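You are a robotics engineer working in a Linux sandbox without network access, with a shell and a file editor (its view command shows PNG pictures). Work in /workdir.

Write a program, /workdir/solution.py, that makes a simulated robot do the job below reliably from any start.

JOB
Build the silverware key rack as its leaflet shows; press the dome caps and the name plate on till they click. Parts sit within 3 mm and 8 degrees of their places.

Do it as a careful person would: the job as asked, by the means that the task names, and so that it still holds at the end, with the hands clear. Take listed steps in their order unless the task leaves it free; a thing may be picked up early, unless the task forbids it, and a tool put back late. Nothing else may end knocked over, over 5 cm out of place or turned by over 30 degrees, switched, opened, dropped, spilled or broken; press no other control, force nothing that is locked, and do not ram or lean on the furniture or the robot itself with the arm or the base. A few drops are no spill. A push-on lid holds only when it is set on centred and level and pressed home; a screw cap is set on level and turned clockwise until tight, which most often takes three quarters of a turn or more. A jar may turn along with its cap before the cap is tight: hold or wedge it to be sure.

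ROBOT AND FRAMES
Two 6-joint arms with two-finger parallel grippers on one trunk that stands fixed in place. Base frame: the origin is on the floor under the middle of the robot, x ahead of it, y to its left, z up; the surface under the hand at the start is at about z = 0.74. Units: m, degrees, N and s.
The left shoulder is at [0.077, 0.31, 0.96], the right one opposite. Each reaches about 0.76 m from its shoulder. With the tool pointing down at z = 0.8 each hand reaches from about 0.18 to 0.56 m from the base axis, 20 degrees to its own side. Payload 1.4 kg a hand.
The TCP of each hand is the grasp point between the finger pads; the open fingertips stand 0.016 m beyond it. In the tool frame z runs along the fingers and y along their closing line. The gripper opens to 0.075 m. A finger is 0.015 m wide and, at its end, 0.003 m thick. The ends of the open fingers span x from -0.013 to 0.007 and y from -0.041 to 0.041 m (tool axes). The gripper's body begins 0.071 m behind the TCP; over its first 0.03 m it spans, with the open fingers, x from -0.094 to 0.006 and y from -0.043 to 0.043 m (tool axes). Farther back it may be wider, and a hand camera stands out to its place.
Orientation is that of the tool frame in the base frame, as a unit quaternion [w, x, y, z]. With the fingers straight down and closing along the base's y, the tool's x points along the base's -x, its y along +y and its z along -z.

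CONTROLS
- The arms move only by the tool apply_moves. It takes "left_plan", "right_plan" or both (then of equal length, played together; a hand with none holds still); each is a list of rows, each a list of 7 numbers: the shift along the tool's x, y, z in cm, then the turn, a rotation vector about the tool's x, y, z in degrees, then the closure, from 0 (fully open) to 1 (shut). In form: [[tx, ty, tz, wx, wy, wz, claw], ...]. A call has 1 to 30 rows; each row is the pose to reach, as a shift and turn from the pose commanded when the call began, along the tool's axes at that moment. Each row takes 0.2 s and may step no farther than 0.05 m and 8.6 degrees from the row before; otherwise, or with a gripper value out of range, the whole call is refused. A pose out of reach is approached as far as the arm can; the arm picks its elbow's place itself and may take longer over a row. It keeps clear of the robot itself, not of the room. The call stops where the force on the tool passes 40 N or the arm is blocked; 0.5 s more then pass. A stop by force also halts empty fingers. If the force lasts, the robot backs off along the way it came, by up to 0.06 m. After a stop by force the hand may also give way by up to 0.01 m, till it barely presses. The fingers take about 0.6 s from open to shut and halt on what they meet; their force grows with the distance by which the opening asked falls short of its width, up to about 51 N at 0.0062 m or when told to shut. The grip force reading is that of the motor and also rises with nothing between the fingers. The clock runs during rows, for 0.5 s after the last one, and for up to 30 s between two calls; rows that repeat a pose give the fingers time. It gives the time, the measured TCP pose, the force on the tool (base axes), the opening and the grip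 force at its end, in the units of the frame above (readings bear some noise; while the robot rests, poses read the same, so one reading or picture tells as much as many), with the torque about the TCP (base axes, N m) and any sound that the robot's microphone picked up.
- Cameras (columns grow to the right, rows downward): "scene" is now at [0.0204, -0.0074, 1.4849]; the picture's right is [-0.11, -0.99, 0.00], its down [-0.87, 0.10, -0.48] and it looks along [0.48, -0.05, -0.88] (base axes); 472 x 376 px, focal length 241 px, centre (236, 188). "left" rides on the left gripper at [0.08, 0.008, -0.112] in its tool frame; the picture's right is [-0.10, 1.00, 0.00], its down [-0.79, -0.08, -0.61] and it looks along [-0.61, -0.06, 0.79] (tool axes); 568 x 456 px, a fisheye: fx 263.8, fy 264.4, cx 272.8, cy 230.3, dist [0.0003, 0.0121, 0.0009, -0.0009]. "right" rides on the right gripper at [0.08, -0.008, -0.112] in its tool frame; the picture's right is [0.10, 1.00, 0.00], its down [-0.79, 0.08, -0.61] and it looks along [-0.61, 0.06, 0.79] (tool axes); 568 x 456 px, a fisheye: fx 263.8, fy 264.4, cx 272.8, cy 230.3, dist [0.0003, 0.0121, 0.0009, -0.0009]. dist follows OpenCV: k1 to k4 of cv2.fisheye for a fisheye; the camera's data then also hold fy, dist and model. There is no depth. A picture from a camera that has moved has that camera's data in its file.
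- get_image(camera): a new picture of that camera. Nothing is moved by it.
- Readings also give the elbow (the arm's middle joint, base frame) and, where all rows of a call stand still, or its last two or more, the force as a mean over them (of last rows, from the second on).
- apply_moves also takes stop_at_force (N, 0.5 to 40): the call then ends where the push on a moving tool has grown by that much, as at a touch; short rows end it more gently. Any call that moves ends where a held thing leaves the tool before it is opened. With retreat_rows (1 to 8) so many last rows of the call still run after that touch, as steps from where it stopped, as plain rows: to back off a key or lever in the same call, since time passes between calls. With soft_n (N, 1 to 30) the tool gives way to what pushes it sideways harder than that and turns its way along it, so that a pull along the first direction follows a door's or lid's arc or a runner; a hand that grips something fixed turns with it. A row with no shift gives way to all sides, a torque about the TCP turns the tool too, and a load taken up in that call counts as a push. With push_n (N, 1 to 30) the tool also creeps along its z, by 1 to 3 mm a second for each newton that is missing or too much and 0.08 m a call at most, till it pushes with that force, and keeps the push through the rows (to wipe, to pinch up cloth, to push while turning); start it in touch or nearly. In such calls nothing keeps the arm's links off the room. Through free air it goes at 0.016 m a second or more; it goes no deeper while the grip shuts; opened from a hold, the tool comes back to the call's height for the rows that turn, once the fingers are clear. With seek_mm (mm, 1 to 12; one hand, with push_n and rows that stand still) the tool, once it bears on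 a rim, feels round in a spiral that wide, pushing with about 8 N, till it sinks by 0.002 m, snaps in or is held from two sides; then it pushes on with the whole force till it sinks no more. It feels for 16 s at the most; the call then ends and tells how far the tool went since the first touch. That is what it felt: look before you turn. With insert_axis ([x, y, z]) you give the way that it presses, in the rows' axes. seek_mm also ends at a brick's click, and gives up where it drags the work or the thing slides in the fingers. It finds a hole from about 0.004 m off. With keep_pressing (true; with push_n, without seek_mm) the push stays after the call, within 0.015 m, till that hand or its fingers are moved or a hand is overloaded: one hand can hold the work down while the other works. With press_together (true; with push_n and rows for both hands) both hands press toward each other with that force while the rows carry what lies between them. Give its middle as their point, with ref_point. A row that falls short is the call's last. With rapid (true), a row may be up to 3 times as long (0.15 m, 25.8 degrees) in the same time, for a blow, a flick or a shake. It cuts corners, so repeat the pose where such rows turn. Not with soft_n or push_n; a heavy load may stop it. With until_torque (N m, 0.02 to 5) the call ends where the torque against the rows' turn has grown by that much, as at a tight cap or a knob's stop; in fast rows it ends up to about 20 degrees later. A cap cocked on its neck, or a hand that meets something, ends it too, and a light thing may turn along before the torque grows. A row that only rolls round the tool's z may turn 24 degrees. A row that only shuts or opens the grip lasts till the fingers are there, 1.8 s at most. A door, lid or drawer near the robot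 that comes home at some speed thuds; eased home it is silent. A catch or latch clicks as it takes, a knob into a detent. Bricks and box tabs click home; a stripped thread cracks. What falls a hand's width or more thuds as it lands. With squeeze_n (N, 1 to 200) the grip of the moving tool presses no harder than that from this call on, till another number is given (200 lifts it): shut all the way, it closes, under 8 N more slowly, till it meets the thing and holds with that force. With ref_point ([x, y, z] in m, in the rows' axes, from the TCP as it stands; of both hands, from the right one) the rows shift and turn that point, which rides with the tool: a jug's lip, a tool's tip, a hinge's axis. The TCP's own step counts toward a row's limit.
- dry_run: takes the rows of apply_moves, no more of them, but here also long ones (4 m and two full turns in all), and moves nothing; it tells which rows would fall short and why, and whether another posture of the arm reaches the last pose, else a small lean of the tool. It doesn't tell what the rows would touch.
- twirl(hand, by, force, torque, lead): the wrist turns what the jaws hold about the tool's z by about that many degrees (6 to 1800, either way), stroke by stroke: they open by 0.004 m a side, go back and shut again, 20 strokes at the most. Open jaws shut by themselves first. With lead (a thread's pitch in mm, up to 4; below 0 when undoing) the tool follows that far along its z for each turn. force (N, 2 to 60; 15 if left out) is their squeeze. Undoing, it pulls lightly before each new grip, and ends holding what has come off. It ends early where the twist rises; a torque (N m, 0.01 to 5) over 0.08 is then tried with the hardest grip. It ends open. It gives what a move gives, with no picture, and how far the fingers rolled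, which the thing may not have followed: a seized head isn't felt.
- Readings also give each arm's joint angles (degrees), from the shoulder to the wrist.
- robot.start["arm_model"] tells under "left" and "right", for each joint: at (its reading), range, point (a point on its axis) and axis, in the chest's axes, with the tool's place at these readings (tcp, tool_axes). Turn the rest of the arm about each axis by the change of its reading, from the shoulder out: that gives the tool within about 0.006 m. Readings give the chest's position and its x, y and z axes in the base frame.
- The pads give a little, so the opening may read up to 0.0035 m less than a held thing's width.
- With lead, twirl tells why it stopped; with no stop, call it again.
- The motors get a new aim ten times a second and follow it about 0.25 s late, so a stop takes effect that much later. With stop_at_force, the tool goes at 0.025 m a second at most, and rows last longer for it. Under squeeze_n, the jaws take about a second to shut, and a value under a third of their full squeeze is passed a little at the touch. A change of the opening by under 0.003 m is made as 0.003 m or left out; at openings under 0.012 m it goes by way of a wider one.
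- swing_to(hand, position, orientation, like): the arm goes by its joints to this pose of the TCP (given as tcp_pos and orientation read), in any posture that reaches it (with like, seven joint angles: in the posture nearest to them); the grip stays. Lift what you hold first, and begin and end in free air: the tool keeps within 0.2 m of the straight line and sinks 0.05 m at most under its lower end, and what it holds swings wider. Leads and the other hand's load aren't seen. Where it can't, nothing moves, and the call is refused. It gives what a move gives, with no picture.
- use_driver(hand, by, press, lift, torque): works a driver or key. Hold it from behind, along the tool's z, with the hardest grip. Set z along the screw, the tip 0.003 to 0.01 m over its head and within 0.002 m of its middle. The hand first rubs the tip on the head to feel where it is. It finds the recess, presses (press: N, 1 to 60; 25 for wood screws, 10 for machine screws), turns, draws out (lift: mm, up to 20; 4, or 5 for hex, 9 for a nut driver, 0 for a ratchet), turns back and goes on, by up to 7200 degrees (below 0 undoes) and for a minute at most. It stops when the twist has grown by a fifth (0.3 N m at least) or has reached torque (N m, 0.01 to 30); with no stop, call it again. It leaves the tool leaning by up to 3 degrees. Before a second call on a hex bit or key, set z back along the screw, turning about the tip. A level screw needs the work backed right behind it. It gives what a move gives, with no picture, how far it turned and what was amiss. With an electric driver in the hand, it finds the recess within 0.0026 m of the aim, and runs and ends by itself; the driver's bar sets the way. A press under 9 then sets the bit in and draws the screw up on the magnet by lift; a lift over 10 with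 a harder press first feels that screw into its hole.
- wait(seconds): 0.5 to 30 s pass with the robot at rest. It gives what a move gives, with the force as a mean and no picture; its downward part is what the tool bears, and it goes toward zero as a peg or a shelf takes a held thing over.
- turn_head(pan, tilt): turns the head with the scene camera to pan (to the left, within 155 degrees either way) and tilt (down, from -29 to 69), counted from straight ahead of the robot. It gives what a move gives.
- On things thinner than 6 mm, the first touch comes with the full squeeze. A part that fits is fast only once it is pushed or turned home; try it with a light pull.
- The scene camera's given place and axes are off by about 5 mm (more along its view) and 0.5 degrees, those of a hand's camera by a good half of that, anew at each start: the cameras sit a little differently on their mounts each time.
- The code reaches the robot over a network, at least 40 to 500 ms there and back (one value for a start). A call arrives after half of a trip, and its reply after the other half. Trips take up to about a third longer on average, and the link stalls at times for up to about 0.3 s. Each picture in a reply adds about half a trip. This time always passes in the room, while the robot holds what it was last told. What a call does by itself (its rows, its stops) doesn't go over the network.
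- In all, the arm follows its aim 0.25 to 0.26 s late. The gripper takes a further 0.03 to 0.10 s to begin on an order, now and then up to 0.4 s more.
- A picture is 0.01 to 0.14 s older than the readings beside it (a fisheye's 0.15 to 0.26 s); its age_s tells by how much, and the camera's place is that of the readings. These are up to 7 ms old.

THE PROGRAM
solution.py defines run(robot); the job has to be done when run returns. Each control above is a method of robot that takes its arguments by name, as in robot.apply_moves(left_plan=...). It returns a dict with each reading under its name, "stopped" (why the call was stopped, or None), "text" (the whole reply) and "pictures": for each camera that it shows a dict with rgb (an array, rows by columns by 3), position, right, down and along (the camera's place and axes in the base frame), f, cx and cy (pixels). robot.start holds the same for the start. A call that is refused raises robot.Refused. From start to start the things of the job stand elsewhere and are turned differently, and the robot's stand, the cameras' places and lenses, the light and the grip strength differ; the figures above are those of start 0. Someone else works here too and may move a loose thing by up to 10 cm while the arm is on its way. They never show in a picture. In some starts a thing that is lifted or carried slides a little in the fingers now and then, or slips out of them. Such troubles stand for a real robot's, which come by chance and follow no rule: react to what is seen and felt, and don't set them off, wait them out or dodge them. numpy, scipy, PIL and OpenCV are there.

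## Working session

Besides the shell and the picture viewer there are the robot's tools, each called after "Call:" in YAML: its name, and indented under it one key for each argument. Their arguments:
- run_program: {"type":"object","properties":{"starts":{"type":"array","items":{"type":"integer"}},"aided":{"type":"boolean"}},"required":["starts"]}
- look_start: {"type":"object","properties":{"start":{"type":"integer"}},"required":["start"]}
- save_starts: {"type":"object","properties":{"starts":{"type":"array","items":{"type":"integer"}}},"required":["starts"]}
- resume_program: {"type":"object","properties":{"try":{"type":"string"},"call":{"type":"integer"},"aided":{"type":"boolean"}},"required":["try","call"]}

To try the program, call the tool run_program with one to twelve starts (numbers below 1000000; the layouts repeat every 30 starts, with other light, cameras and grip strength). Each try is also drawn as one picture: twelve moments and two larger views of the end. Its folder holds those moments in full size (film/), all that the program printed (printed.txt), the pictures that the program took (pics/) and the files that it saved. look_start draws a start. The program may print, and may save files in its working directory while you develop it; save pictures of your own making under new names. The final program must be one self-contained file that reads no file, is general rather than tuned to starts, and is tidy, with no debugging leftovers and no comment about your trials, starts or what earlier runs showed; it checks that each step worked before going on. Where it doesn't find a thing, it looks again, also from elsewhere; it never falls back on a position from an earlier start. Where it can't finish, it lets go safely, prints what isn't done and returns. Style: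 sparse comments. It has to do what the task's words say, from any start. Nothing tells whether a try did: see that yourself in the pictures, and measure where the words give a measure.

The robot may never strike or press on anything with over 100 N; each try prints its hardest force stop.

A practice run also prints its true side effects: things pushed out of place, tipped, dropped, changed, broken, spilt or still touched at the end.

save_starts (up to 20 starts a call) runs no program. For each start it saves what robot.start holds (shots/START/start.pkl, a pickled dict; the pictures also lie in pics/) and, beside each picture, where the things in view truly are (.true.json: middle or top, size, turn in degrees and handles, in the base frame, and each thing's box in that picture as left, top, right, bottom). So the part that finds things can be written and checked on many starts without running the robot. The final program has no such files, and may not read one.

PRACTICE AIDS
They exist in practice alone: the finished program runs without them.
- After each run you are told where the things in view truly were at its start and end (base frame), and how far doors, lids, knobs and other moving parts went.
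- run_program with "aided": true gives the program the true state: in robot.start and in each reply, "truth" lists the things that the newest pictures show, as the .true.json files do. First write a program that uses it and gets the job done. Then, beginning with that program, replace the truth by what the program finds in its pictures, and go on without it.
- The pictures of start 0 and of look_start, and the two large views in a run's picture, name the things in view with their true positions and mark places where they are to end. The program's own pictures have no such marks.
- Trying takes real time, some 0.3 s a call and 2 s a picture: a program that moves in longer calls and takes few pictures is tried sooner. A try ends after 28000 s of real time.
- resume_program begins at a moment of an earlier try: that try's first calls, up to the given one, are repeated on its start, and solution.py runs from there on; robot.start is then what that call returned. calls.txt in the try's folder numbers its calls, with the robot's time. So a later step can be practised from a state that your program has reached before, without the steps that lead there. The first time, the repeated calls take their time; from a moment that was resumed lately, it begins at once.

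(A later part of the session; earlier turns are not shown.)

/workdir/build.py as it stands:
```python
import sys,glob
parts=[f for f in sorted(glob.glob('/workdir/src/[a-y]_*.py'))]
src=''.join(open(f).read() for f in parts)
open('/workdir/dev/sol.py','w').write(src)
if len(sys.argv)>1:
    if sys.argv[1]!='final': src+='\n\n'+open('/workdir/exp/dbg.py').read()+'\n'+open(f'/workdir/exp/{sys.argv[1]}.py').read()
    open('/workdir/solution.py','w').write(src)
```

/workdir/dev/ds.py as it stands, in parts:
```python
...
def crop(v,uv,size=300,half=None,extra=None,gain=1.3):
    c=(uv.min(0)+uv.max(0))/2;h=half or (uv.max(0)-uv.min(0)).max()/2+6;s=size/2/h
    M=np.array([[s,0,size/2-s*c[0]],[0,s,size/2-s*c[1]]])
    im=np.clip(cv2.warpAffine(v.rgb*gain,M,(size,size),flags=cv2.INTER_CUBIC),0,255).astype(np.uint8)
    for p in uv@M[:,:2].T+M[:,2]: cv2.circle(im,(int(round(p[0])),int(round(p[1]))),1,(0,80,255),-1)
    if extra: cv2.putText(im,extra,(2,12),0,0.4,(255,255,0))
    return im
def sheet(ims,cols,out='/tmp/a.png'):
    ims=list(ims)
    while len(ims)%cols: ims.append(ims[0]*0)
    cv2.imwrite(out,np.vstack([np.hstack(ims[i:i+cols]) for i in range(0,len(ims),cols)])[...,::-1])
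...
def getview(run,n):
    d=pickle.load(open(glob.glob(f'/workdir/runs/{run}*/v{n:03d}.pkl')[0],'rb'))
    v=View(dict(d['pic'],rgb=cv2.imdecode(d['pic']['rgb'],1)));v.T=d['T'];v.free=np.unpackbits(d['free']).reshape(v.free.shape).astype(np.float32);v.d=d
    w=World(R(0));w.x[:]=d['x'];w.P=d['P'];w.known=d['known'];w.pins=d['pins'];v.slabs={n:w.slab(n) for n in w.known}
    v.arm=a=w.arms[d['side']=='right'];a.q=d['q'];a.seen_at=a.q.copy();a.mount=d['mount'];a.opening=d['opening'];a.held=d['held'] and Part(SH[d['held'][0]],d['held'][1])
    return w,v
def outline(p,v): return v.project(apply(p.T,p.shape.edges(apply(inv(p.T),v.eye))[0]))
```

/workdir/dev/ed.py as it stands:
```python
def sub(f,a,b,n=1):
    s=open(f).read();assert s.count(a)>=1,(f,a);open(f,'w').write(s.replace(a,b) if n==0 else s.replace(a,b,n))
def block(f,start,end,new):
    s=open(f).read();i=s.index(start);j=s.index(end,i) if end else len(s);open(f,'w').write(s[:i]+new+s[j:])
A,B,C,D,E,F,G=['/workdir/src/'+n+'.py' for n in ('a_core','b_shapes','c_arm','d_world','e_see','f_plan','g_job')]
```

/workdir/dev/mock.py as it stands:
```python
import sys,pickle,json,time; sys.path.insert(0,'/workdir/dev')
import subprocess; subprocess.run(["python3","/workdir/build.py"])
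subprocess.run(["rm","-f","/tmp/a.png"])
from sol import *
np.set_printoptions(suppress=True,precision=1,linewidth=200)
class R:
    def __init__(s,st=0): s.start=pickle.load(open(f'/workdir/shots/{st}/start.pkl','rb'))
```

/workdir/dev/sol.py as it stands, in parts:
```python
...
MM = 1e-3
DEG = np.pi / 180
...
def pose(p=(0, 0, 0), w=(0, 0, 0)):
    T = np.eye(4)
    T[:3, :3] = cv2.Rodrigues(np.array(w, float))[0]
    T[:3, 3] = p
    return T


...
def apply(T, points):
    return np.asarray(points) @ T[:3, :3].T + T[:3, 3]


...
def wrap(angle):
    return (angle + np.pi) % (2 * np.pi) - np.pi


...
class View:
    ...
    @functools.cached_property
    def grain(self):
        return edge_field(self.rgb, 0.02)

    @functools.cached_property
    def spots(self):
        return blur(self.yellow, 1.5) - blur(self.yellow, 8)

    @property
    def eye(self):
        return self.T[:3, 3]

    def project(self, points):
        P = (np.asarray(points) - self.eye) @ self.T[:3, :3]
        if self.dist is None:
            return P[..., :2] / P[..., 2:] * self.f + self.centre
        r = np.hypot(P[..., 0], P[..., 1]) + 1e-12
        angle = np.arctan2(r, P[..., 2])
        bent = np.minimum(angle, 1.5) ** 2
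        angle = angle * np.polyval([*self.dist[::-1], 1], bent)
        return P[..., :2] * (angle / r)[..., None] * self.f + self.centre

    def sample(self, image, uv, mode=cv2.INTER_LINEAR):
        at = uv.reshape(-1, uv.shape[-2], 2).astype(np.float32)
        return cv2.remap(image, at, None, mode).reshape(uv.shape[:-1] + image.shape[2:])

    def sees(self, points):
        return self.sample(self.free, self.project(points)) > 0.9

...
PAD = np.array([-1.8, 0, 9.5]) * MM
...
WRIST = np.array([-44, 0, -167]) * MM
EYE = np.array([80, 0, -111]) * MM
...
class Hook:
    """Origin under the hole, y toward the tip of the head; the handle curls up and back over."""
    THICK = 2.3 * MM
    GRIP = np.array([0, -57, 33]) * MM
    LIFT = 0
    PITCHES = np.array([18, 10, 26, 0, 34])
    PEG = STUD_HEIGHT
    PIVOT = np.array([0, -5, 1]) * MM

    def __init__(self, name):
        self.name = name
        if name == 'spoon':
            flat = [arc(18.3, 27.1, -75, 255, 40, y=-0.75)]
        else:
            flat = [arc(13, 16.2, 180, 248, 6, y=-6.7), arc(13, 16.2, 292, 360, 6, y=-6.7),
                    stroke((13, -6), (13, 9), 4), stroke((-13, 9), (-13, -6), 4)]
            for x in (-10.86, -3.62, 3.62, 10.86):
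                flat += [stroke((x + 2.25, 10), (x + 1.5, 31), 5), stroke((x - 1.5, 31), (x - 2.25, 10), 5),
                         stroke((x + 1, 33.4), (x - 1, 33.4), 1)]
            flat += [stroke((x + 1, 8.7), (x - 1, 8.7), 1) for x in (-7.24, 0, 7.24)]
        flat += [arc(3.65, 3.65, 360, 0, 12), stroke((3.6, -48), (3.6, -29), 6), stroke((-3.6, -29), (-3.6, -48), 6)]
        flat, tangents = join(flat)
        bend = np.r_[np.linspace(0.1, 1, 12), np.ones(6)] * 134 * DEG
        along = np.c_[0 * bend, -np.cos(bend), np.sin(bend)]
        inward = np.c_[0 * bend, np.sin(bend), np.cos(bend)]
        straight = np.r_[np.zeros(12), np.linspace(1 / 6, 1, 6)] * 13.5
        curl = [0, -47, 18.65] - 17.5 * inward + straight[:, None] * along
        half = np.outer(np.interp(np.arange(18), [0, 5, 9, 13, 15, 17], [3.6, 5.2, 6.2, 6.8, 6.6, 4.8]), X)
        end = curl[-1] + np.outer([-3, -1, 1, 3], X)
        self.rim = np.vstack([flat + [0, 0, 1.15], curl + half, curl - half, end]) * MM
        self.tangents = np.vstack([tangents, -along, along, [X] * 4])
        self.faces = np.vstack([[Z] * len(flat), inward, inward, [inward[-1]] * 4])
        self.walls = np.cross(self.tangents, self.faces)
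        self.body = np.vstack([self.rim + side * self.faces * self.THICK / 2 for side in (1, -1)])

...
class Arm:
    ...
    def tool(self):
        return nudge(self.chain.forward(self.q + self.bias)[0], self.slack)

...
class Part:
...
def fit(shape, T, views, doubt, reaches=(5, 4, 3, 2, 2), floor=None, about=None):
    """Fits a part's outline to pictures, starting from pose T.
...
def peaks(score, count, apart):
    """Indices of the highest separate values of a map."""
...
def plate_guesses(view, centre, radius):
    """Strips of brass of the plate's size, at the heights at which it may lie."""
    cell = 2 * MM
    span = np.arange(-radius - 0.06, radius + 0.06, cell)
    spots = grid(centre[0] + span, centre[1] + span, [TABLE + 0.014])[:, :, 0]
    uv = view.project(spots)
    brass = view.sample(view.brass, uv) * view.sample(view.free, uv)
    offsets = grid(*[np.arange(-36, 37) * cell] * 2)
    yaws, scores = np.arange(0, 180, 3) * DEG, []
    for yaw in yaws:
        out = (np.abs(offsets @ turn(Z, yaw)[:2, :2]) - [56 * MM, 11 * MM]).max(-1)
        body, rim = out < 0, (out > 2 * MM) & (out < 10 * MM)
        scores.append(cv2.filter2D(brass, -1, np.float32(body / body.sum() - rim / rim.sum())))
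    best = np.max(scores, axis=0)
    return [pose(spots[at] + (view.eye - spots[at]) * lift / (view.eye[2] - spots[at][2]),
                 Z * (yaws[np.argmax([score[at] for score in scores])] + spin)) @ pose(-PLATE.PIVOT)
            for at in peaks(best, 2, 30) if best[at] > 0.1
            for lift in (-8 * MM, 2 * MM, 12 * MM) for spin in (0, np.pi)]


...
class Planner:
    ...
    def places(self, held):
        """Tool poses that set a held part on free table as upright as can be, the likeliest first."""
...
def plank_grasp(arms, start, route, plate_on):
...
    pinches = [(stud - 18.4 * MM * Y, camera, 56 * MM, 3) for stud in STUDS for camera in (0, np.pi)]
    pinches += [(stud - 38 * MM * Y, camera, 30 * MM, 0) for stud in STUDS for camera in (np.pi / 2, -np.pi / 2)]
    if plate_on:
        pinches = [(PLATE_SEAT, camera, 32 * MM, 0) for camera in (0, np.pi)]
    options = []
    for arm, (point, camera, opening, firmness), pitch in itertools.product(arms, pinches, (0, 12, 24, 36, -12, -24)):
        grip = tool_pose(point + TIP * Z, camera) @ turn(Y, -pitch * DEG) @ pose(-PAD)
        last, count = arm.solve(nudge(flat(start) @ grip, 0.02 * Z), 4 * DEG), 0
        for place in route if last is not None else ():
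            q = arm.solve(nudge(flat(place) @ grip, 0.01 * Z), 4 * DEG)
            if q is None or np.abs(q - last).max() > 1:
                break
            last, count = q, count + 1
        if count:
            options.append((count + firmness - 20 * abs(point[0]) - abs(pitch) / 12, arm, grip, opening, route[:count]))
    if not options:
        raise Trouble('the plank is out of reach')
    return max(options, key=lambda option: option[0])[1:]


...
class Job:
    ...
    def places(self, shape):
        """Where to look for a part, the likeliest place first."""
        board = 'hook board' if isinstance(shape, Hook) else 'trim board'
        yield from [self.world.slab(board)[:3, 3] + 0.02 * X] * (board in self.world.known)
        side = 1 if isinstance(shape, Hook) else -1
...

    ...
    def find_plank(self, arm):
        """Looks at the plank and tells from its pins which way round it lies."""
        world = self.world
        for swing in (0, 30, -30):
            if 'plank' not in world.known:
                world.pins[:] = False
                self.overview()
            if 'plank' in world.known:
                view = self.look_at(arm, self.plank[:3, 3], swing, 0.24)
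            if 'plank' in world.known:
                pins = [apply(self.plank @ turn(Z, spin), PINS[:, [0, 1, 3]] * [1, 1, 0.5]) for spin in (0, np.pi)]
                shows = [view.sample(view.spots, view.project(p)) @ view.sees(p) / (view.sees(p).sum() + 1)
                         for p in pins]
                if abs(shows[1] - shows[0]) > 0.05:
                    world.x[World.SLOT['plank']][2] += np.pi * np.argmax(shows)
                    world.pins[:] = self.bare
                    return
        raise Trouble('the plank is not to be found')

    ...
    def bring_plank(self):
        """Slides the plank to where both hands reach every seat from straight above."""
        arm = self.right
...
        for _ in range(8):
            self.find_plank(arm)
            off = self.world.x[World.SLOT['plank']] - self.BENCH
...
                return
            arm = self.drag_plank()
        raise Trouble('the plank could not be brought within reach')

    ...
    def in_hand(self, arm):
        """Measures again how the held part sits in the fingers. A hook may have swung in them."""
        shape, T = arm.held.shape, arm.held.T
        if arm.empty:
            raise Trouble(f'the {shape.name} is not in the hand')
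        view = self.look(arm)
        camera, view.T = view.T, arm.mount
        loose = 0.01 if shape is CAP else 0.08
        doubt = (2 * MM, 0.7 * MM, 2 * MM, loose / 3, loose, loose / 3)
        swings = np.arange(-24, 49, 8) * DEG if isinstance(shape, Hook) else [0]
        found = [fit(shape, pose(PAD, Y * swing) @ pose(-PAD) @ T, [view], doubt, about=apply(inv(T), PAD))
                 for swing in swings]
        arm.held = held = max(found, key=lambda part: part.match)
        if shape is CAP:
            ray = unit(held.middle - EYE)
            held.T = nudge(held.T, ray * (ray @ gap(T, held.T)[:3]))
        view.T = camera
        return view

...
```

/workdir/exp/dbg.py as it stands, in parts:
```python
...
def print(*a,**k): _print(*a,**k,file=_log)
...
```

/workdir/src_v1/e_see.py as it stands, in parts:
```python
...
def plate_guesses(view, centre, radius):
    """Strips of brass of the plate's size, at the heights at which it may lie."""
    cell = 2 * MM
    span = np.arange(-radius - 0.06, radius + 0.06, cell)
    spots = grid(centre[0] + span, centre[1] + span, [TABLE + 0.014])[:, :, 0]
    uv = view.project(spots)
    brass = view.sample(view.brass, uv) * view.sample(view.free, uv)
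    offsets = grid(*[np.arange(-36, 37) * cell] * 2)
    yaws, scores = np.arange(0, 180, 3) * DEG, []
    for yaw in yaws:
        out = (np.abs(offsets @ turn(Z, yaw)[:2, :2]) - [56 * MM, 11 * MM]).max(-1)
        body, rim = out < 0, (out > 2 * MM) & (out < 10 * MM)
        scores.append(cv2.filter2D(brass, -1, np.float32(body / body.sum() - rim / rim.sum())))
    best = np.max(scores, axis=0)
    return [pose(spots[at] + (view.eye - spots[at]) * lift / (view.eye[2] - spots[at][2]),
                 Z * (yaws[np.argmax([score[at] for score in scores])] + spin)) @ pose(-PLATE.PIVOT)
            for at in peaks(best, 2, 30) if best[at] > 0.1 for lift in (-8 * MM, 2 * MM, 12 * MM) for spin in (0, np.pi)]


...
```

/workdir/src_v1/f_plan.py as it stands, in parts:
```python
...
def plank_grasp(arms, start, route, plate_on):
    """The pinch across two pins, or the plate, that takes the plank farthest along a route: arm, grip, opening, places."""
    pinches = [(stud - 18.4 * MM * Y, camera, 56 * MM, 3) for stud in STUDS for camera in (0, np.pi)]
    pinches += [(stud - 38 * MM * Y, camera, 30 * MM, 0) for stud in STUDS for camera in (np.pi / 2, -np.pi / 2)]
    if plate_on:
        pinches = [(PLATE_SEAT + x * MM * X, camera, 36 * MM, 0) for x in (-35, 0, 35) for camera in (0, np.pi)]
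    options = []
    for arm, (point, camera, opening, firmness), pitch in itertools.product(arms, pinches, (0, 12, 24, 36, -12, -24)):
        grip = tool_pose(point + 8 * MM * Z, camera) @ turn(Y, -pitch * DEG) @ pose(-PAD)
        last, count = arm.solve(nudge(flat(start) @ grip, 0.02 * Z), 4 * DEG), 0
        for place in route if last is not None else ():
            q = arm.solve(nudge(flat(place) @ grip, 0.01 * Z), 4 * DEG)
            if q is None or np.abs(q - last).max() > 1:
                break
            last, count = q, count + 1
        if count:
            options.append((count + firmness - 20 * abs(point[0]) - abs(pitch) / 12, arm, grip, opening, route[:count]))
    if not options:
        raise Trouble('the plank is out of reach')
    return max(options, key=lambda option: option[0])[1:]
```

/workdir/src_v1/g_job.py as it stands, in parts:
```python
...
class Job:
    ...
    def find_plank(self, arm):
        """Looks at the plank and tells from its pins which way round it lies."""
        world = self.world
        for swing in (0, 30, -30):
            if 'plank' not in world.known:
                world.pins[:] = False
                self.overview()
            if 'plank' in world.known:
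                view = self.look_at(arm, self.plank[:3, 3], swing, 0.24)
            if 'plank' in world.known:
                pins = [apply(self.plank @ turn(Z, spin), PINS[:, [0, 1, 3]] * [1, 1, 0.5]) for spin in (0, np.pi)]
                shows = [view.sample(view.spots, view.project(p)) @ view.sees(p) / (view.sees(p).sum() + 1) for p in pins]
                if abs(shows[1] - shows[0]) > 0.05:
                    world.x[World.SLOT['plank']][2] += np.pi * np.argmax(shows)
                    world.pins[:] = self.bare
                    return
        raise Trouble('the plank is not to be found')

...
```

```bash
cd /workdir/dev && python3 - <<'E'
from ed import *
sub(E,"""            for at in peaks(best, 2, 30) if best[at] > 0.1 for lift in (-8 * MM, 2 * MM, 12 * MM) for spin in (0, np.pi)]""",
"""            for at in peaks(best, 2, 30) if best[at] > 0.1
            for lift in (-8 * MM, 2 * MM, 12 * MM) for spin in (0, np.pi)]""")
sub(F,'''"""The pinch across two pins, or the plate, that takes the plank farthest along a route: arm, grip, opening, places."""''',
'''"""The pinch, across two pins or the plate, that takes the plank farthest: arm, grip, opening and places."""''')
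sub(G,"""                shows = [view.sample(view.spots, view.project(p)) @ view.sees(p) / (view.sees(p).sum() + 1) for p in pins]
""","""                shows = [view.sample(view.spots, view.project(p)) @ view.sees(p) / (view.sees(p).sum() + 1)
                         for p in pins]
""")
sub(G,"""        arm = self.right
        for _ in range(8):
""","""        arm = self.right
        shift, angle = (30 * MM, 16 * DEG) if self.fitted else (16 * MM, 10 * DEG)
        for _ in range(8):
""")
sub(G,"if norm(off[:2]) < (30 if self.fitted else 16) * MM and abs(wrap(off[2])) < (16 if self.fitted else 10) * DEG:","if norm(off[:2]) < shift and abs(wrap(off[2])) < angle:")
E
cd .. && python3 build.py full && awk 'length>120{print FILENAME": "FNR}' src/*.py; cp -r src src_v2
```

```text
(no output)
```

Call:
run_program:
  starts: [139,116,118,169,199,128,120,136,131,124]
  aided: true

```text
start 139: the program ran to its end; ended at 1215 s after 537 calls; force stops 0; side effects: none; picture: runs/036_start139/film.png
truly, at the start (base frame, m): key rack plank middle [0.466, -0.064, 0.749], turned 178.0 degrees; spoon hook middle [0.51, 0.218, 0.769], turned -88.0 degrees; fork hook middle [0.442, 0.37, 0.77], turned -104.0 degrees; fork hook middle [0.612, 0.3, 0.752], turned 85.0 degrees; spoon hook middle [0.512, 0.159, 0.769], turned -88.0 degrees; dome cap middle [0.499, -0.461, 0.747], turned 29.0 degrees; dome cap middle [0.492, -0.292, 0.755], turned 56.0 degrees; dome cap middle [0.478, -0.374, 0.755], turned -90.0 degrees; dome cap middle [0.586, -0.416, 0.747], turned 1.0 degrees; name plate middle [0.545, -0.35, 0.762], turned -90.0 degrees; trim board middle [0.51, -0.35, 0.75], turned -90.0 degrees; hook board middle [0.512, 0.249, 0.744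], turned -88.0 degrees
truly, at the end (base frame, m): key rack plank middle [0.29, 0.02, 0.749], turned 95.0 degrees; spoon hook middle [0.324, -0.082, 0.772], turned 95.0 degrees; fork hook middle [0.315, -0.013, 0.772], turned 95.0 degrees; fork hook middle [0.31, 0.057, 0.772], turned 95.0 degrees; spoon hook middle [0.307, 0.128, 0.772], turned 95.0 degrees; dome cap middle [0.298, -0.014, 0.76], turned 173.0 degrees; dome cap middle [0.293, 0.056, 0.76], turned 163.0 degrees; dome cap middle [0.287, 0.126, 0.76], turned -132.0 degrees; dome cap middle [0.304, -0.084, 0.76], turned 69.0 degrees; name plate middle [0.244, 0.017, 0.753], turned 95.0 degrees; trim board middle [0.509, -0.35, 0.75], turned -90.0 degrees; hook board middle [0.512, 0.249, 0.744], turned -88.0 degrees
fitted 9 views 171 picks 16 snaps 5 real 1255s cpu 79

start 116: the program ran to its end; ended at 1261 s after 601 calls; force stops 0; side effects: none; picture: runs/036_start116/film.png
truly, at the start (base frame, m): key rack plank middle [0.493, 0.036, 0.749], turned 174.0 degrees; spoon hook middle [0.562, 0.327, 0.769], turned -102.0 degrees; fork hook middle [0.59, 0.444, 0.769], turned -102.0 degrees; fork hook middle [0.577, 0.385, 0.769], turned -102.0 degrees; spoon hook middle [0.55, 0.268, 0.769], turned -102.0 degrees; dome cap middle [0.451, -0.338, 0.755], turned 119.0 degrees; dome cap middle [0.431, -0.191, 0.747], turned 149.0 degrees; dome cap middle [0.534, -0.334, 0.755], turned 61.0 degrees; dome cap middle [0.586, -0.254, 0.75], turned -106.0 degrees; name plate middle [0.545, -0.25, 0.762], turned -90.0 degrees; hook board middle [0.572, 0.355, 0.744], turned -102.0 degrees; trim board middle [0.51, -0.25, 0.75], turned -90.0 degrees
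truly, at the end (base frame, m): key rack plank middle [0.3, 0.031, 0.749], turned 90.0 degrees; spoon hook middle [0.327, 0.136, 0.772], turned 90.0 degrees; fork hook middle [0.323, -0.004, 0.772], turned 90.0 degrees; fork hook middle [0.324, 0.066, 0.772], turned 89.0 degrees; spoon hook middle [0.325, -0.075, 0.772], turned 89.0 degrees; dome cap middle [0.307, 0.066, 0.76], turned 99.0 degrees; dome cap middle [0.306, -0.004, 0.76], turned -164.0 degrees; dome cap middle [0.307, 0.136, 0.76], turned 122.0 degrees; dome cap middle [0.306, -0.074, 0.76], turned -94.0 degrees; name plate middle [0.254, 0.031, 0.753], turned 90.0 degrees; trim board middle [0.51, -0.25, 0.75], turned -90.0 degrees; hook board middle [0.572, 0.355, 0.744], turned -102.0 degrees
fitted 9 views 184 picks 16 snaps 5 real 1305s cpu 90
e held thing left the tool; the commanded pose is now the measured one; e held thing left the tool; the commanded pose is now the measured one; e held thing left the tool; the commanded pose is now the measured one

start 118: the program ran to its end; ended at 1480 s after 697 calls; force stops 0; side effects: none; picture: runs/036_start118/film.png
truly, at the start (base frame, m): key rack plank middle [0.471, -0.03, 0.749], turned 14.0 degrees; spoon hook middle [0.527, 0.218, 0.769], turned -108.0 degrees; fork hook middle [0.568, 0.331, 0.769], turned -108.0 degrees; fork hook middle [0.549, 0.274, 0.769], turned -108.0 degrees; spoon hook middle [0.508, 0.161, 0.769], turned -108.0 degrees; dome cap middle [0.588, -0.246, 0.747], turned -31.0 degrees; dome cap middle [0.643, -0.312, 0.747], turned -100.0 degrees; dome cap middle [0.45, -0.35, 0.755], turned -89.0 degrees; dome cap middle [0.507, -0.373, 0.755], turned 147.0 degrees; name plate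 middle [0.537, -0.288, 0.762], turned -90.0 degrees; trim board middle [0.502, -0.288, 0.75], turned -90.0 degrees; hook board middle [0.54, 0.245, 0.744], turned -108.0 degrees
truly, at the end (base frame, m): key rack plank middle [0.297, 0.025, 0.749], turned 85.0 degrees; spoon hook middle [0.331, 0.127, 0.772], turned 85.0 degrees; fork hook middle [0.322, 0.058, 0.772], turned 85.0 degrees; fork hook middle [0.317, -0.011, 0.772], turned 86.0 degrees; spoon hook middle [0.314, -0.082, 0.772], turned 85.0 degrees; dome cap middle [0.306, 0.059, 0.76], turned 23.0 degrees; dome cap middle [0.295, -0.081, 0.76], turned -86.0 degrees; dome cap middle [0.312, 0.129, 0.76], turned -140.0 degrees; dome cap middle [0.3, -0.011, 0.76], turned -159.0 degrees; name plate middle [0.251, 0.028, 0.753], turned 85.0 degrees; trim board middle [0.502, -0.288, 0.75], turned -90.0 degrees; hook board middle [0.54, 0.246, 0.744], turned -109.0 degrees
fitted 9 views 224 picks 16 snaps 5 real 1548s cpu 91
e held thing left the tool; the commanded pose is now the measured one; TROUBLE the fork does not go onto its pins; TROUBLE the cap does not go onto its pins; TROUBLE the cap does not go onto its pins

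start 169: the program ran to its end; ended at 1521 s after 594 calls; force stops 0; side effects: none; picture: runs/036_start169/film.png
truly, at the start (base frame, m): key rack plank middle [0.466, -0.064, 0.749], turned 178.0 degrees; spoon hook middle [0.51, 0.218, 0.769], turned -88.0 degrees; fork hook middle [0.442, 0.37, 0.77], turned -104.0 degrees; fork hook middle [0.612, 0.3, 0.752], turned 85.0 degrees; spoon hook middle [0.512, 0.159, 0.769], turned -88.0 degrees; dome cap middle [0.499, -0.461, 0.747], turned 29.0 degrees; dome cap middle [0.492, -0.292, 0.755], turned 56.0 degrees; dome cap middle [0.478, -0.374, 0.755], turned -90.0 degrees; dome cap middle [0.586, -0.416, 0.747], turned 1.0 degrees; name plate middle [0.545, -0.35, 0.762], turned -90.0 degrees; trim board middle [0.51, -0.35, 0.75], turned -90.0 degrees; hook board middle [0.512, 0.249, 0.744], turned -88.0 degrees
truly, at the end (base frame, m): key rack plank middle [0.296, 0.023, 0.749], turned 97.0 degrees; spoon hook middle [0.308, 0.131, 0.772], turned 97.0 degrees; fork hook middle [0.323, -0.008, 0.772], turned 97.0 degrees; fork hook middle [0.314, 0.061, 0.772], turned 97.0 degrees; spoon hook middle [0.335, -0.077, 0.772], turned 97.0 degrees; dome cap middle [0.306, -0.011, 0.76], turned 153.0 degrees; dome cap middle [0.298, 0.059, 0.76], turned 46.0 degrees; dome cap middle [0.289, 0.128, 0.76], turned -130.0 degrees; dome cap middle [0.315, -0.08, 0.76], turned 86.0 degrees; name plate middle [0.25, 0.018, 0.753], turned 97.0 degrees; trim board middle [0.509, -0.35, 0.75], turned -91.0 degrees; hook board middle [0.512, 0.249, 0.744], turned -88.0 degrees
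fitted 9 views 185 picks 18 snaps 5 real 1463s cpu 96
e held thing left the tool; the commanded pose is now the measured one; TROUBLE the spoon has moved

start 199: the program ran to its end; ended at 1829 s after 748 calls; force stops 0; side effects: none; picture: runs/036_start199/film.png
truly, at the start (base frame, m): key rack plank middle [0.466, -0.064, 0.749], turned 178.0 degrees; spoon hook middle [0.51, 0.218, 0.769], turned -88.0 degrees; fork hook middle [0.442, 0.37, 0.77], turned -104.0 degrees; fork hook middle [0.612, 0.3, 0.752], turned 85.0 degrees; spoon hook middle [0.512, 0.159, 0.769], turned -88.0 degrees; dome cap middle [0.499, -0.461, 0.747], turned 29.0 degrees; dome cap middle [0.492, -0.292, 0.755], turned 56.0 degrees; dome cap middle [0.478, -0.374, 0.755], turned -90.0 degrees; dome cap middle [0.586, -0.416, 0.747], turned 1.0 degrees; name plate middle [0.545, -0.35, 0.762], turned -90.0 degrees; trim board middle [0.51, -0.35, 0.75], turned -90.0 degrees; hook board middle [0.512, 0.249, 0.744], turned -88.0 degrees
truly, at the end (base frame, m): key rack plank middle [0.295, 0.016, 0.749], turned 96.0 degrees; spoon hook middle [0.332, -0.086, 0.772], turned 96.0 degrees; fork hook middle [0.32, -0.016, 0.772], turned 96.0 degrees; fork hook middle [0.313, 0.053, 0.772], turned 96.0 degrees; spoon hook middle [0.308, 0.123, 0.772], turned 96.0 degrees; dome cap middle [0.304, -0.018, 0.76], turned 176.0 degrees; dome cap middle [0.297, 0.052, 0.76], turned 150.0 degrees; dome cap middle [0.289, 0.121, 0.76], turned -131.0 degrees; dome cap middle [0.312, -0.088, 0.76], turned 84.0 degrees; name plate middle [0.249, 0.011, 0.753], turned 96.0 degrees; trim board middle [0.51, -0.35, 0.75], turned -90.0 degrees; hook board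 middle [0.512, 0.249, 0.744], turned -88.0 degrees
fitted 9 views 241 picks 25 snaps 5 real 1710s cpu 174
e held thing left the tool; the commanded pose is now the measured one; TROUBLE the spoon has moved; TROUBLE a pose was out of reach; TROUBLE a pose was out of reach; TROUBLE a pose was out of reach; TROUBLE the spoon is not in the hand; TROUBLE the spoon is not in the hand; TROUBLE the spoon has moved

start 128: the program ran to its end; ended at 1341 s after 568 calls; force stops 0; side effects: none; picture: runs/036_start128/film.png
truly, at the start (base frame, m): key rack plank middle [0.478, 0.098, 0.749], turned -12.0 degrees; spoon hook middle [0.513, 0.353, 0.769], turned -85.0 degrees; fork hook middle [0.505, 0.472, 0.769], turned -85.0 degrees; fork hook middle [0.531, 0.527, 0.764], turned 102.0 degrees; spoon hook middle [0.519, 0.293, 0.769], turned -85.0 degrees; dome cap middle [0.528, -0.075, 0.747], turned 45.0 degrees; dome cap middle [0.481, -0.251, 0.755], turned -108.0 degrees; dome cap middle [0.509, -0.312, 0.747], turned 106.0 degrees; dome cap middle [0.435, -0.109, 0.751], turned -35.0 degrees; name plate middle [0.545, -0.2, 0.762], turned -90.0 degrees; hook board middle [0.514, 0.383, 0.744], turned -85.0 degrees; trim board middle [0.51, -0.2, 0.75], turned -90.0 degrees
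truly, at the end (base frame, m): key rack plank middle [0.303, 0.028, 0.749], turned 87.0 degrees; spoon hook middle [0.335, 0.131, 0.772], turned 87.0 degrees; fork hook middle [0.328, 0.062, 0.772], turned 87.0 degrees; fork hook middle [0.323, -0.008, 0.772], turned 86.0 degrees; spoon hook middle [0.322, -0.079, 0.772], turned 87.0 degrees; dome cap middle [0.303, -0.078, 0.76], turned 134.0 degrees; dome cap middle [0.315, 0.132, 0.76], turned -171.0 degrees; dome cap middle [0.311, 0.062, 0.76], turned 156.0 degrees; dome cap middle [0.307, -0.008, 0.76], turned 21.0 degrees; name plate middle [0.257, 0.03, 0.753], turned 87.0 degrees; hook board middle [0.514, 0.383, 0.744], turned -85.0 degrees; trim board middle [0.51, -0.2, 0.75], turned -90.0 degrees
fitted 9 views 184 picks 18 snaps 5 real 1346s cpu 79
e held thing left the tool; the commanded pose is now the measured one

start 120: the program ran to its end; ended at 1397 s after 593 calls; force stops 0; side effects: none; picture: runs/036_start120/film.png
truly, at the start (base frame, m): key rack plank middle [0.527, -0.075, 0.749], turned -90.0 degrees; spoon hook middle [0.539, 0.217, 0.769], turned -92.0 degrees; fork hook middle [0.536, 0.371, 0.769], turned 104.0 degrees; fork hook middle [0.545, 0.277, 0.769], turned -92.0 degrees; spoon hook middle [0.537, 0.157, 0.769], turned -92.0 degrees; dome cap middle [0.438, -0.457, 0.75], turned -162.0 degrees; dome cap middle [0.524, -0.255, 0.755], turned 72.0 degrees; dome cap middle [0.432, -0.364, 0.747], turned -75.0 degrees; dome cap middle [0.505, -0.322, 0.755], turned -134.0 degrees; name plate middle [0.545, -0.35, 0.762], turned -90.0 degrees; trim board middle [0.51, -0.35, 0.75], turned -90.0 degrees; hook board middle [0.544, 0.247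, 0.744], turned -92.0 degrees
truly, at the end (base frame, m): key rack plank middle [0.299, 0.018, 0.749], turned 94.0 degrees; spoon hook middle [0.332, -0.084, 0.772], turned 94.0 degrees; fork hook middle [0.323, -0.014, 0.772], turned 94.0 degrees; fork hook middle [0.319, 0.055, 0.772], turned 95.0 degrees; spoon hook middle [0.317, 0.125, 0.772], turned 94.0 degrees; dome cap middle [0.313, -0.086, 0.76], turned -80.0 degrees; dome cap middle [0.302, 0.054, 0.76], turned -3.0 degrees; dome cap middle [0.297, 0.124, 0.76], turned -117.0 degrees; dome cap middle [0.308, -0.016, 0.76], turned -88.0 degrees; name plate middle [0.253, 0.015, 0.753], turned 94.0 degrees; trim board middle [0.519, -0.351, 0.75], turned -91.0 degrees; hook board middle [0.544, 0.247, 0.744], turned -92.0 degrees
fitted 9 views 179 picks 17 snaps 5 real 1406s cpu 96
e held thing left the tool; the commanded pose is now the measured one; TROUBLE the plate is not in the hand; e held thing left the tool; the commanded pose is now the measured one

start 136: the program ran to its end; ended at 1197 s after 554 calls; force stops 0; side effects: none; picture: runs/036_start136/film.png
truly, at the start (base frame, m): key rack plank middle [0.567, -0.064, 0.749], turned -85.0 degrees; spoon hook middle [0.523, 0.247, 0.769], turned -105.0 degrees; fork hook middle [0.558, 0.362, 0.769], turned -105.0 degrees; fork hook middle [0.542, 0.305, 0.769], turned -105.0 degrees; spoon hook middle [0.507, 0.19, 0.769], turned -105.0 degrees; dome cap middle [0.463, -0.462, 0.747], turned -45.0 degrees; dome cap middle [0.397, -0.345, 0.747], turned 43.0 degrees; dome cap middle [0.51, -0.239, 0.747], turned 90.0 degrees; dome cap middle [0.501, -0.419, 0.755], turned 98.0 degrees; name plate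 middle [0.545, -0.35, 0.762], turned -90.0 degrees; trim board middle [0.51, -0.35, 0.75], turned -90.0 degrees; hook board middle [0.534, 0.275, 0.744], turned -105.0 degrees
truly, at the end (base frame, m): key rack plank middle [0.292, 0.02, 0.749], turned 87.0 degrees; spoon hook middle [0.313, -0.086, 0.772], turned 87.0 degrees; fork hook middle [0.313, -0.016, 0.772], turned 87.0 degrees; fork hook middle [0.316, 0.054, 0.772], turned 87.0 degrees; spoon hook middle [0.322, 0.124, 0.772], turned 87.0 degrees; dome cap middle [0.3, 0.055, 0.76], turned 8.0 degrees; dome cap middle [0.297, -0.015, 0.76], turned 100.0 degrees; dome cap middle [0.293, -0.085, 0.76], turned -103.0 degrees; dome cap middle [0.303, 0.125, 0.76], turned 65.0 degrees; name plate middle [0.246, 0.022, 0.753], turned 87.0 degrees; trim board middle [0.51, -0.349, 0.75], turned -90.0 degrees; hook board middle [0.534, 0.275, 0.744], turned -105.0 degrees
fitted 9 views 181 picks 15 snaps 5 real 1267s cpu 71
e held thing left the tool; the commanded pose is now the measured one

start 131: the program ran to its end; ended at 1228 s after 585 calls; force stops 0; side effects: none; picture: runs/036_start131/film.png
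truly, at the start (base frame, m): key rack plank middle [0.5, -0.125, 0.749], turned -180.0 degrees; spoon hook middle [0.509, 0.177, 0.769], turned -95.0 degrees; fork hook middle [0.597, 0.188, 0.764], turned 4.0 degrees; fork hook middle [0.517, 0.236, 0.769], turned -95.0 degrees; spoon hook middle [0.503, 0.117, 0.769], turned -95.0 degrees; dome cap middle [0.416, -0.432, 0.747], turned 170.0 degrees; dome cap middle [0.585, -0.395, 0.751], turned -47.0 degrees; dome cap middle [0.433, -0.387, 0.747], turned -104.0 degrees; dome cap middle [0.46, -0.255, 0.755], turned 92.0 degrees; name plate middle [0.545, -0.35, 0.762], turned -90.0 degrees; trim board middle [0.51, -0.35, 0.75], turned -90.0 degrees; hook board middle [0.515, 0.206, 0.744], turned -95.0 degrees
truly, at the end (base frame, m): key rack plank middle [0.303, 0.012, 0.749], turned 93.0 degrees; spoon hook middle [0.333, -0.091, 0.772], turned 93.0 degrees; fork hook middle [0.327, -0.022, 0.772], turned 92.0 degrees; fork hook middle [0.323, 0.049, 0.772], turned 93.0 degrees; spoon hook middle [0.323, 0.119, 0.772], turned 93.0 degrees; dome cap middle [0.314, -0.092, 0.76], turned -25.0 degrees; dome cap middle [0.311, -0.022, 0.76], turned 66.0 degrees; dome cap middle [0.308, 0.048, 0.76], turned -122.0 degrees; dome cap middle [0.304, 0.118, 0.76], turned 30.0 degrees; name plate middle [0.257, 0.01, 0.753], turned 93.0 degrees; trim board middle [0.51, -0.35, 0.75], turned -90.0 degrees; hook board middle [0.515, 0.206, 0.744], turned -95.0 degrees
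fitted 9 views 182 picks 18 snaps 5 real 1271s cpu 77
e held thing left the tool; the commanded pose is now the measured one; e held thing left the tool; the commanded pose is now the measured one

start 124: the program ran to its end; ended at 1451 s after 571 calls; force stops 0; side effects: none; picture: runs/036_start124/film.png
truly, at the start (base frame, m): key rack plank middle [0.465, -0.063, 0.749], turned -93.0 degrees; spoon hook middle [0.535, 0.223, 0.769], turned -81.0 degrees; fork hook middle [0.453, 0.376, 0.768], turned 73.0 degrees; fork hook middle [0.529, 0.282, 0.769], turned -81.0 degrees; spoon hook middle [0.545, 0.164, 0.769], turned -81.0 degrees; dome cap middle [0.546, -0.463, 0.747], turned 107.0 degrees; dome cap middle [0.548, -0.254, 0.755], turned 94.0 degrees; dome cap middle [0.589, -0.244, 0.747], turned -153.0 degrees; dome cap middle [0.417, -0.432, 0.747], turned -58.0 degrees; name plate middle [0.545, -0.35, 0.762], turned -90.0 degrees; trim board middle [0.51, -0.35, 0.75], turned -90.0 degrees; hook board middle [0.534, 0.253, 0.744], turned -81.0 degrees
truly, at the end (base frame, m): key rack plank middle [0.294, 0.021, 0.749], turned 94.0 degrees; spoon hook middle [0.328, -0.082, 0.772], turned 94.0 degrees; fork hook middle [0.314, 0.058, 0.772], turned 93.0 degrees; fork hook middle [0.319, -0.012, 0.772], turned 94.0 degrees; spoon hook middle [0.312, 0.127, 0.772], turned 94.0 degrees; dome cap middle [0.302, -0.013, 0.76], turned 86.0 degrees; dome cap middle [0.292, 0.126, 0.76], turned -1.0 degrees; dome cap middle [0.297, 0.056, 0.76], turned 58.0 degrees; dome cap middle [0.307, -0.083, 0.76], turned -36.0 degrees; name plate middle [0.248, 0.018, 0.753], turned 94.0 degrees; trim board middle [0.51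, -0.35, 0.75], turned -90.0 degrees; hook board middle [0.534, 0.253, 0.744], turned -81.0 degrees
fitted 9 views 182 picks 17 snaps 5 real 1409s cpu 71
```

```bash
cd /workdir && cat > f.sh <<'E'
#!/bin/bash
grep -v '^$\|^STATE\|^> free_hands\|^[a-z]*: ' runs/$1/log.txt | sed -e 's/\[v\([0-9]*\) t[0-9]*\]/v\1/g' -e 's/  */ /g' -e 's/\.0,/,/g' -e 's/\.0\]/]/g' -e 's/; the commanded pose.*//' -e 's/ p[0-9]*\/[0-9]*//g'
E
chmod +x f.sh; ./f.sh 036_start199 | grep -v "TRUE\|MOUNT" | awk '/TROUBLE the spoon has moved/&&!f{f=1;print a;print b;print c} {a=b;b=c;c=$0} f' | head -58 | cut -c1-150
```

```text
v53 v54 detect [('spoon', [331, 293, 762], 77, 0.53)]
> pick left
v55 
 TROUBLE the spoon has moved
v56 
v57 v58 detect [('fork', [327, 292, 755], 84, 0.69), ('spoon', [518, 138, 758], 0, 0.63), ('spoon', [518, 198, 758], 0, 0.55)]
v59 v60 detect [('fork', [324, 293, 757], 80, 0.61), ('spoon', [518, 138, 758], 0, 0.57), ('spoon', [518, 198, 758], 0, 0.51)]
v61 v62 detect [('fork', [325, 291, 753], 93, 0.53)]
> pick left
v63 settle [-0.9 -0.8 -1.2] v64 settle [-0.8 0.8 -0.7] v65 o1.1 held pad [ 2.7 -62.9 16.7] up [19.3 -0.7] m 0.23
> set_down left
v66 o1.1 settle [-1.1 0.7 2.9] > let_go left
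v67 v68 detect [('spoon', [311, 293, 754], 103, 0.65)]
> pick left
v69 
 TROUBLE a pose was out of reach
v70 
v71 v72 detect [('spoon', [311, 292, 756], 95, 0.58)]
v73 v74 detect [('spoon', [311, 293, 758], 90, 0.62)]
> pick left
v75 settle [-1.1 0.4 0.1] v76 
 TROUBLE a pose was out of reach
v77 
v78 v79 detect [('fork', [314, 303, 753], 87, 0.57)]
v80 v81 detect [('spoon', [313, 293, 758], 91, 0.59)]
> pick left
 TROUBLE a pose was out of reach
v82 
v83 v84 detect [('spoon', [313, 293, 757], 88, 0.58)]
v85 v86 detect [('spoon', [313, 292, 758], 91, 0.62)]
> pick left
v87 settle [-0.9 -0.5 -1.9] v88 settle [-1. 0.1 -0.1] 
 TROUBLE the spoon is not in the hand
v89 
v90 v91 detect [('spoon', [309, 285, 757], 95, 0.59)]
v92 v93 detect [('spoon', [309, 286, 758], 95, 0.62)]
> pick left
v94 settle [-1.8 0.5 -1.3] v95 settle [-0.6 -0.4 -1. ] v96 o0.8 held pad [ 2.6 -64.9 17.3] up [36.3 0.8] m 0.14
> set_down left
v97 o0.8 settle [-1.3 0.1 0.1] > let_go left
v98 v99 detect [('spoon', [518, 136, 758], 0, 0.68), ('spoon', [519, 196, 759], 0, 0.6)]
v100 v101 detect [('spoon', [306, 307, 758], 89, 0.6), ('spoon', [520, 137, 758], 0, 0.56), ('spoon', [520, 198, 758], 0, 0.52)]
v102 v103 detect [('spoon', [306, 306, 758], 90, 0.61)]
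> pick left
v104 settle [1.2 0.6 0.4] v105 settle [ 0.4 -0.5 1.5] 
 TROUBLE the spoon is not in the hand
v106 
v107 v108 detect [('fork', [269, 311, 757], 94, 0.6)]
v109 v110 detect [('spoon', [277, 303, 755], 85, 0.56)]
> pick left
v111 settle [-1.2 -0.4 -1. ] v112 
 TROUBLE the spoon has moved
v113 
v114 v115 detect [('fork', [268, 311, 756], 86, 0.61)]
v116 v117 detect [('fork', [265, 311, 757], 89, 0.56)]
v118 v119 detect [('fork', [271, 308, 751], 86, 0.55)]
> pick left
v120 settle [-0.8 0.3 0.3] v121 settle [-0.3 0.5 1.5] v122 o2.7 held pad [ 8.2 -64. 17. ] up [42. -1.] m 0.40
```

```bash
cd /workdir && ./f.sh 036_start199 | grep -v "TRUE\|MOUNT" | grep -A7 "v122 " | cut -c1-140; ./f.sh 036_start199 | grep -B7 "v53 v54" | cut -c1-140; cd dev && python3 vw.py 036_start199 52:120,80,460,290 65 66 88 96 97 105 122 123
```

```text
v120 settle [-0.8 0.3 0.3] v121 settle [-0.3 0.5 1.5] v122 o2.7 held pad [ 8.2 -64. 17. ] up [42. -1.] m 0.40
> set_down left
v123 o2.7 settle [-0.4 -0.3 -3.6] > let_go left
v124 v125 detect [('fork', [330, 300, 748], 0, 0.63)]
> pick left
v126 settle [-1.8 -0.1 -1.2] v127 settle [ 0.5 -0.3 0.6] v128 o12.4 held pad [ 0.3 -57.4 33.3] up [-16.6 -0.1] m 0.80
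> thread left
v129 o12.4 held pad [ 0.4 -56.9 33.7] up [-18.4 0. ] m 0.84 on plank [40.1 -2.2 21. ] [ 2.2 -1.3 -0.8]
v43 v44 detect []
v45 v46 detect [('spoon', [517, 139, 758], 0, 0.7), ('spoon', [518, 199, 758], 0, 0.67), ('spoon', [614, 286, 757], 88, 0.48)]
v47 v48 detect [('fork', [616, 277, 752], 88, 0.57)]
> pick left
v49 settle [ 0.2 -0.9 2.6] v50 settle [2.5 0.9 3.2] v51 o2.7 held pad [ 5.7 -64.3 20.5] up [-47.8 0. ] m 0.36
> set_down left
v52 o2.7 settle [-4.4 -0.9 -2.8] > let_go left
v53 v54 detect [('spoon', [331, 293, 762], 77, 0.53)]
```

View /tmp/a.png

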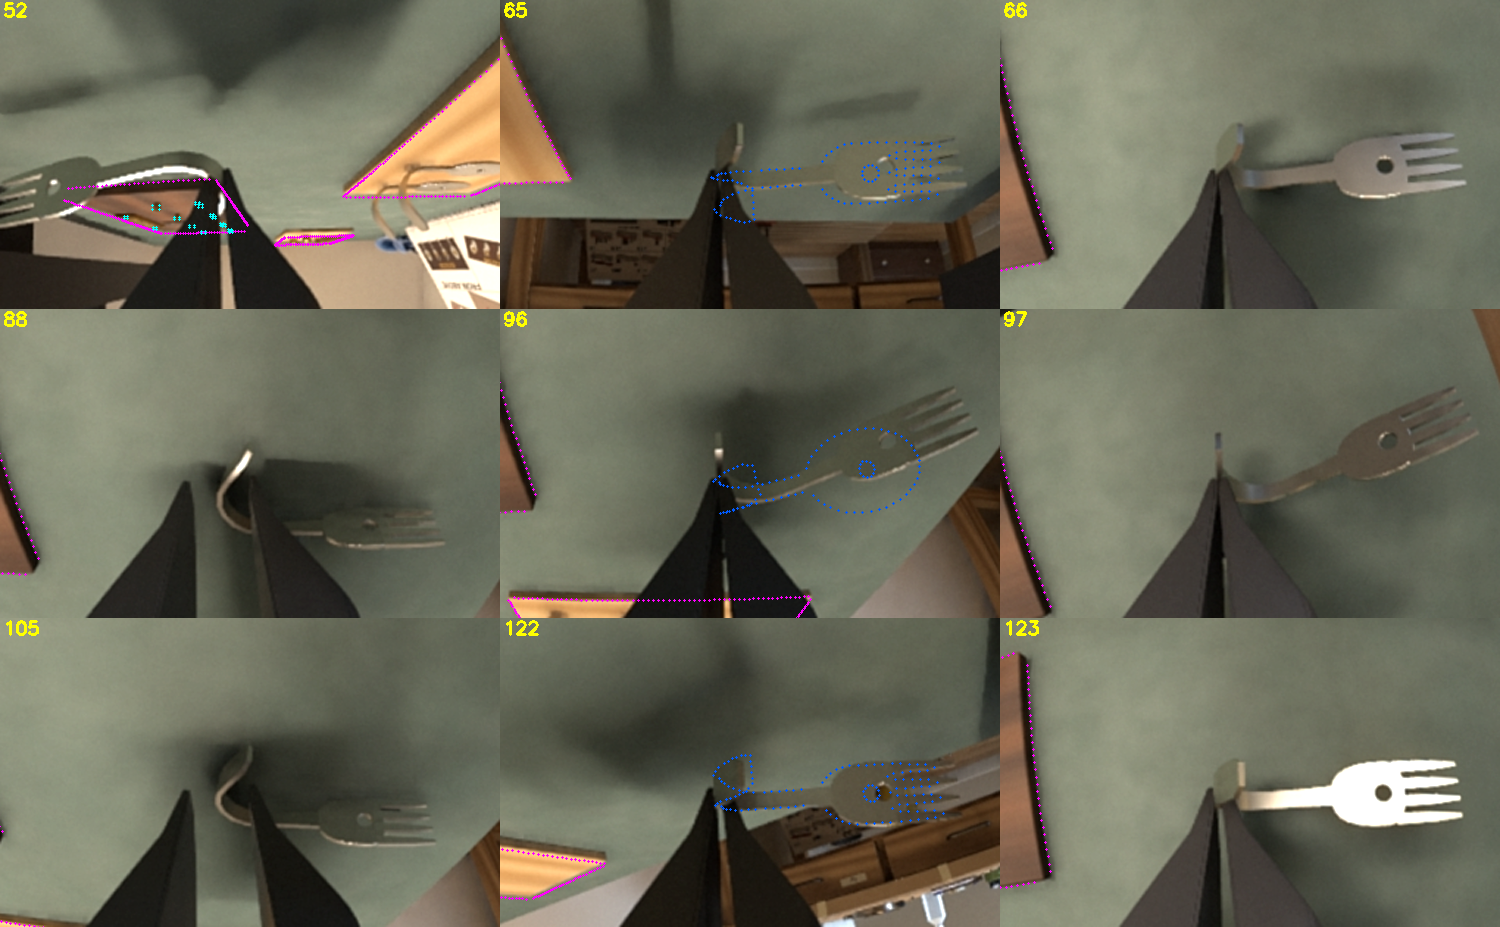

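```bash
cd /workdir/dev && python3 - <<'E'
from ed import *
sub(C,'''    @property
    def empty(self):
        return self.opening < 0.3 * MM
''','''    @property
    def thin(self):
        """Whether it has a hook by the faces of the handle, which may read as no opening at all."""
        return self.held and isinstance(self.held.shape, Hook) and abs(self.held.T[1, 0]) < 0.5

    @property
    def empty(self):
        return self.opening < 1.5 * MM and not self.thin
''')
sub(B,"    GRIP = np.array([0, -57, 33]) * MM\n","    GRIP = np.array([0, -57, 33]) * MM\n    CURL = np.array([0, -47, 18.65]) * MM\n")
sub(B,"curl = [0, -47, 18.65] - 17.5","curl = self.CURL / MM - 17.5")
sub(G,'''        swings = np.arange(-24, 49, 8) * DEG if isinstance(shape, Hook) else [0]
        found = [fit(shape, pose(PAD, Y * swing) @ pose(-PAD) @ T, [view], doubt, about=apply(inv(T), PAD))
                 for swing in swings]
''','''        if arm.thin:
            starts = [(kind, T @ pose(Hook.CURL, X * roll) @ pose(-Hook.CURL))
                      for kind in (FORK, SPOON) for roll in np.arange(-40, 41, 5) * DEG]
        else:
            starts = [(shape, pose(PAD, Y * swing) @ pose(-PAD) @ T)
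                      for swing in (np.arange(-24, 49, 8) * DEG if isinstance(shape, Hook) else [0])]
        found = [fit(kind, start, [view], doubt, about=apply(inv(start), PAD)) for kind, start in starts]
''')
E
cd .. && python3 build.py && cd dev && cat > x1.py <<'E'
from ds import *
np.set_printoptions(suppress=True,precision=2)
for n in (69,76):
    w,v=getview('036_start199',n);a=v.arm
    print(n,a.tool[:3,3],a.q/DEG,'wrist',apply(a.tool,WRIST),'eye',apply(a.tool,EYE))
ims=[]
for run,n in (('036_start199',51),('036_start199',65),('036_start199',96),('036_start199',122),('033_start139',74)):
    w,v=getview(run,n);a=v.arm;j=Job(R(0));j.look=lambda arm:v
    print(n,a.held.T[:2,2]/DEG,a.thin,end=' ')
    j.in_hand(a);h=a.held;print(h.shape.name,h.T[:2,2]/DEG,h.match,apply(inv(h.T),PAD)*1e3)
    ims.append(crop(v,outline(Part(h.shape,a.tool@h.T),v),280))
sheet(ims,5)
E
python3 x1.py
```

```text
69 [0.29 0.25 0.78] [ 13.08  10.72 145.17  16.35 101.34  19.13] wrist [0.29 0.24 0.95] eye [0.18 0.23 0.86]
76 [0.29 0.25 0.78] [  9.06  12.14 145.02  15.45  94.48  14.52] wrist [0.29 0.25 0.95] eye [0.19 0.24 0.86]
51 [-52.26  -0.06] True fork [-51.91  10.1 ] 0.759808833445873 [  4.9  -63.81  21.85]
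65 [51.22 -0.17] True fork [49.2  15.11] 0.30031573003827344 [ -0.36 -62.59  14.58]
96 [56.58  1.27] True fork [ 46.38 -31.32] 0.23039211992366018 [  2.87 -62.76  27.82]
122 [44.12 -0.16] True fork [40.6  -7.64] 0.5693864633333746 [  7.47 -64.35  16.91]
74 [-50.62  -3.57] True fork [-51.56   6.94] 0.4312402061878728 [  4.96 -61.56  21.89]
```

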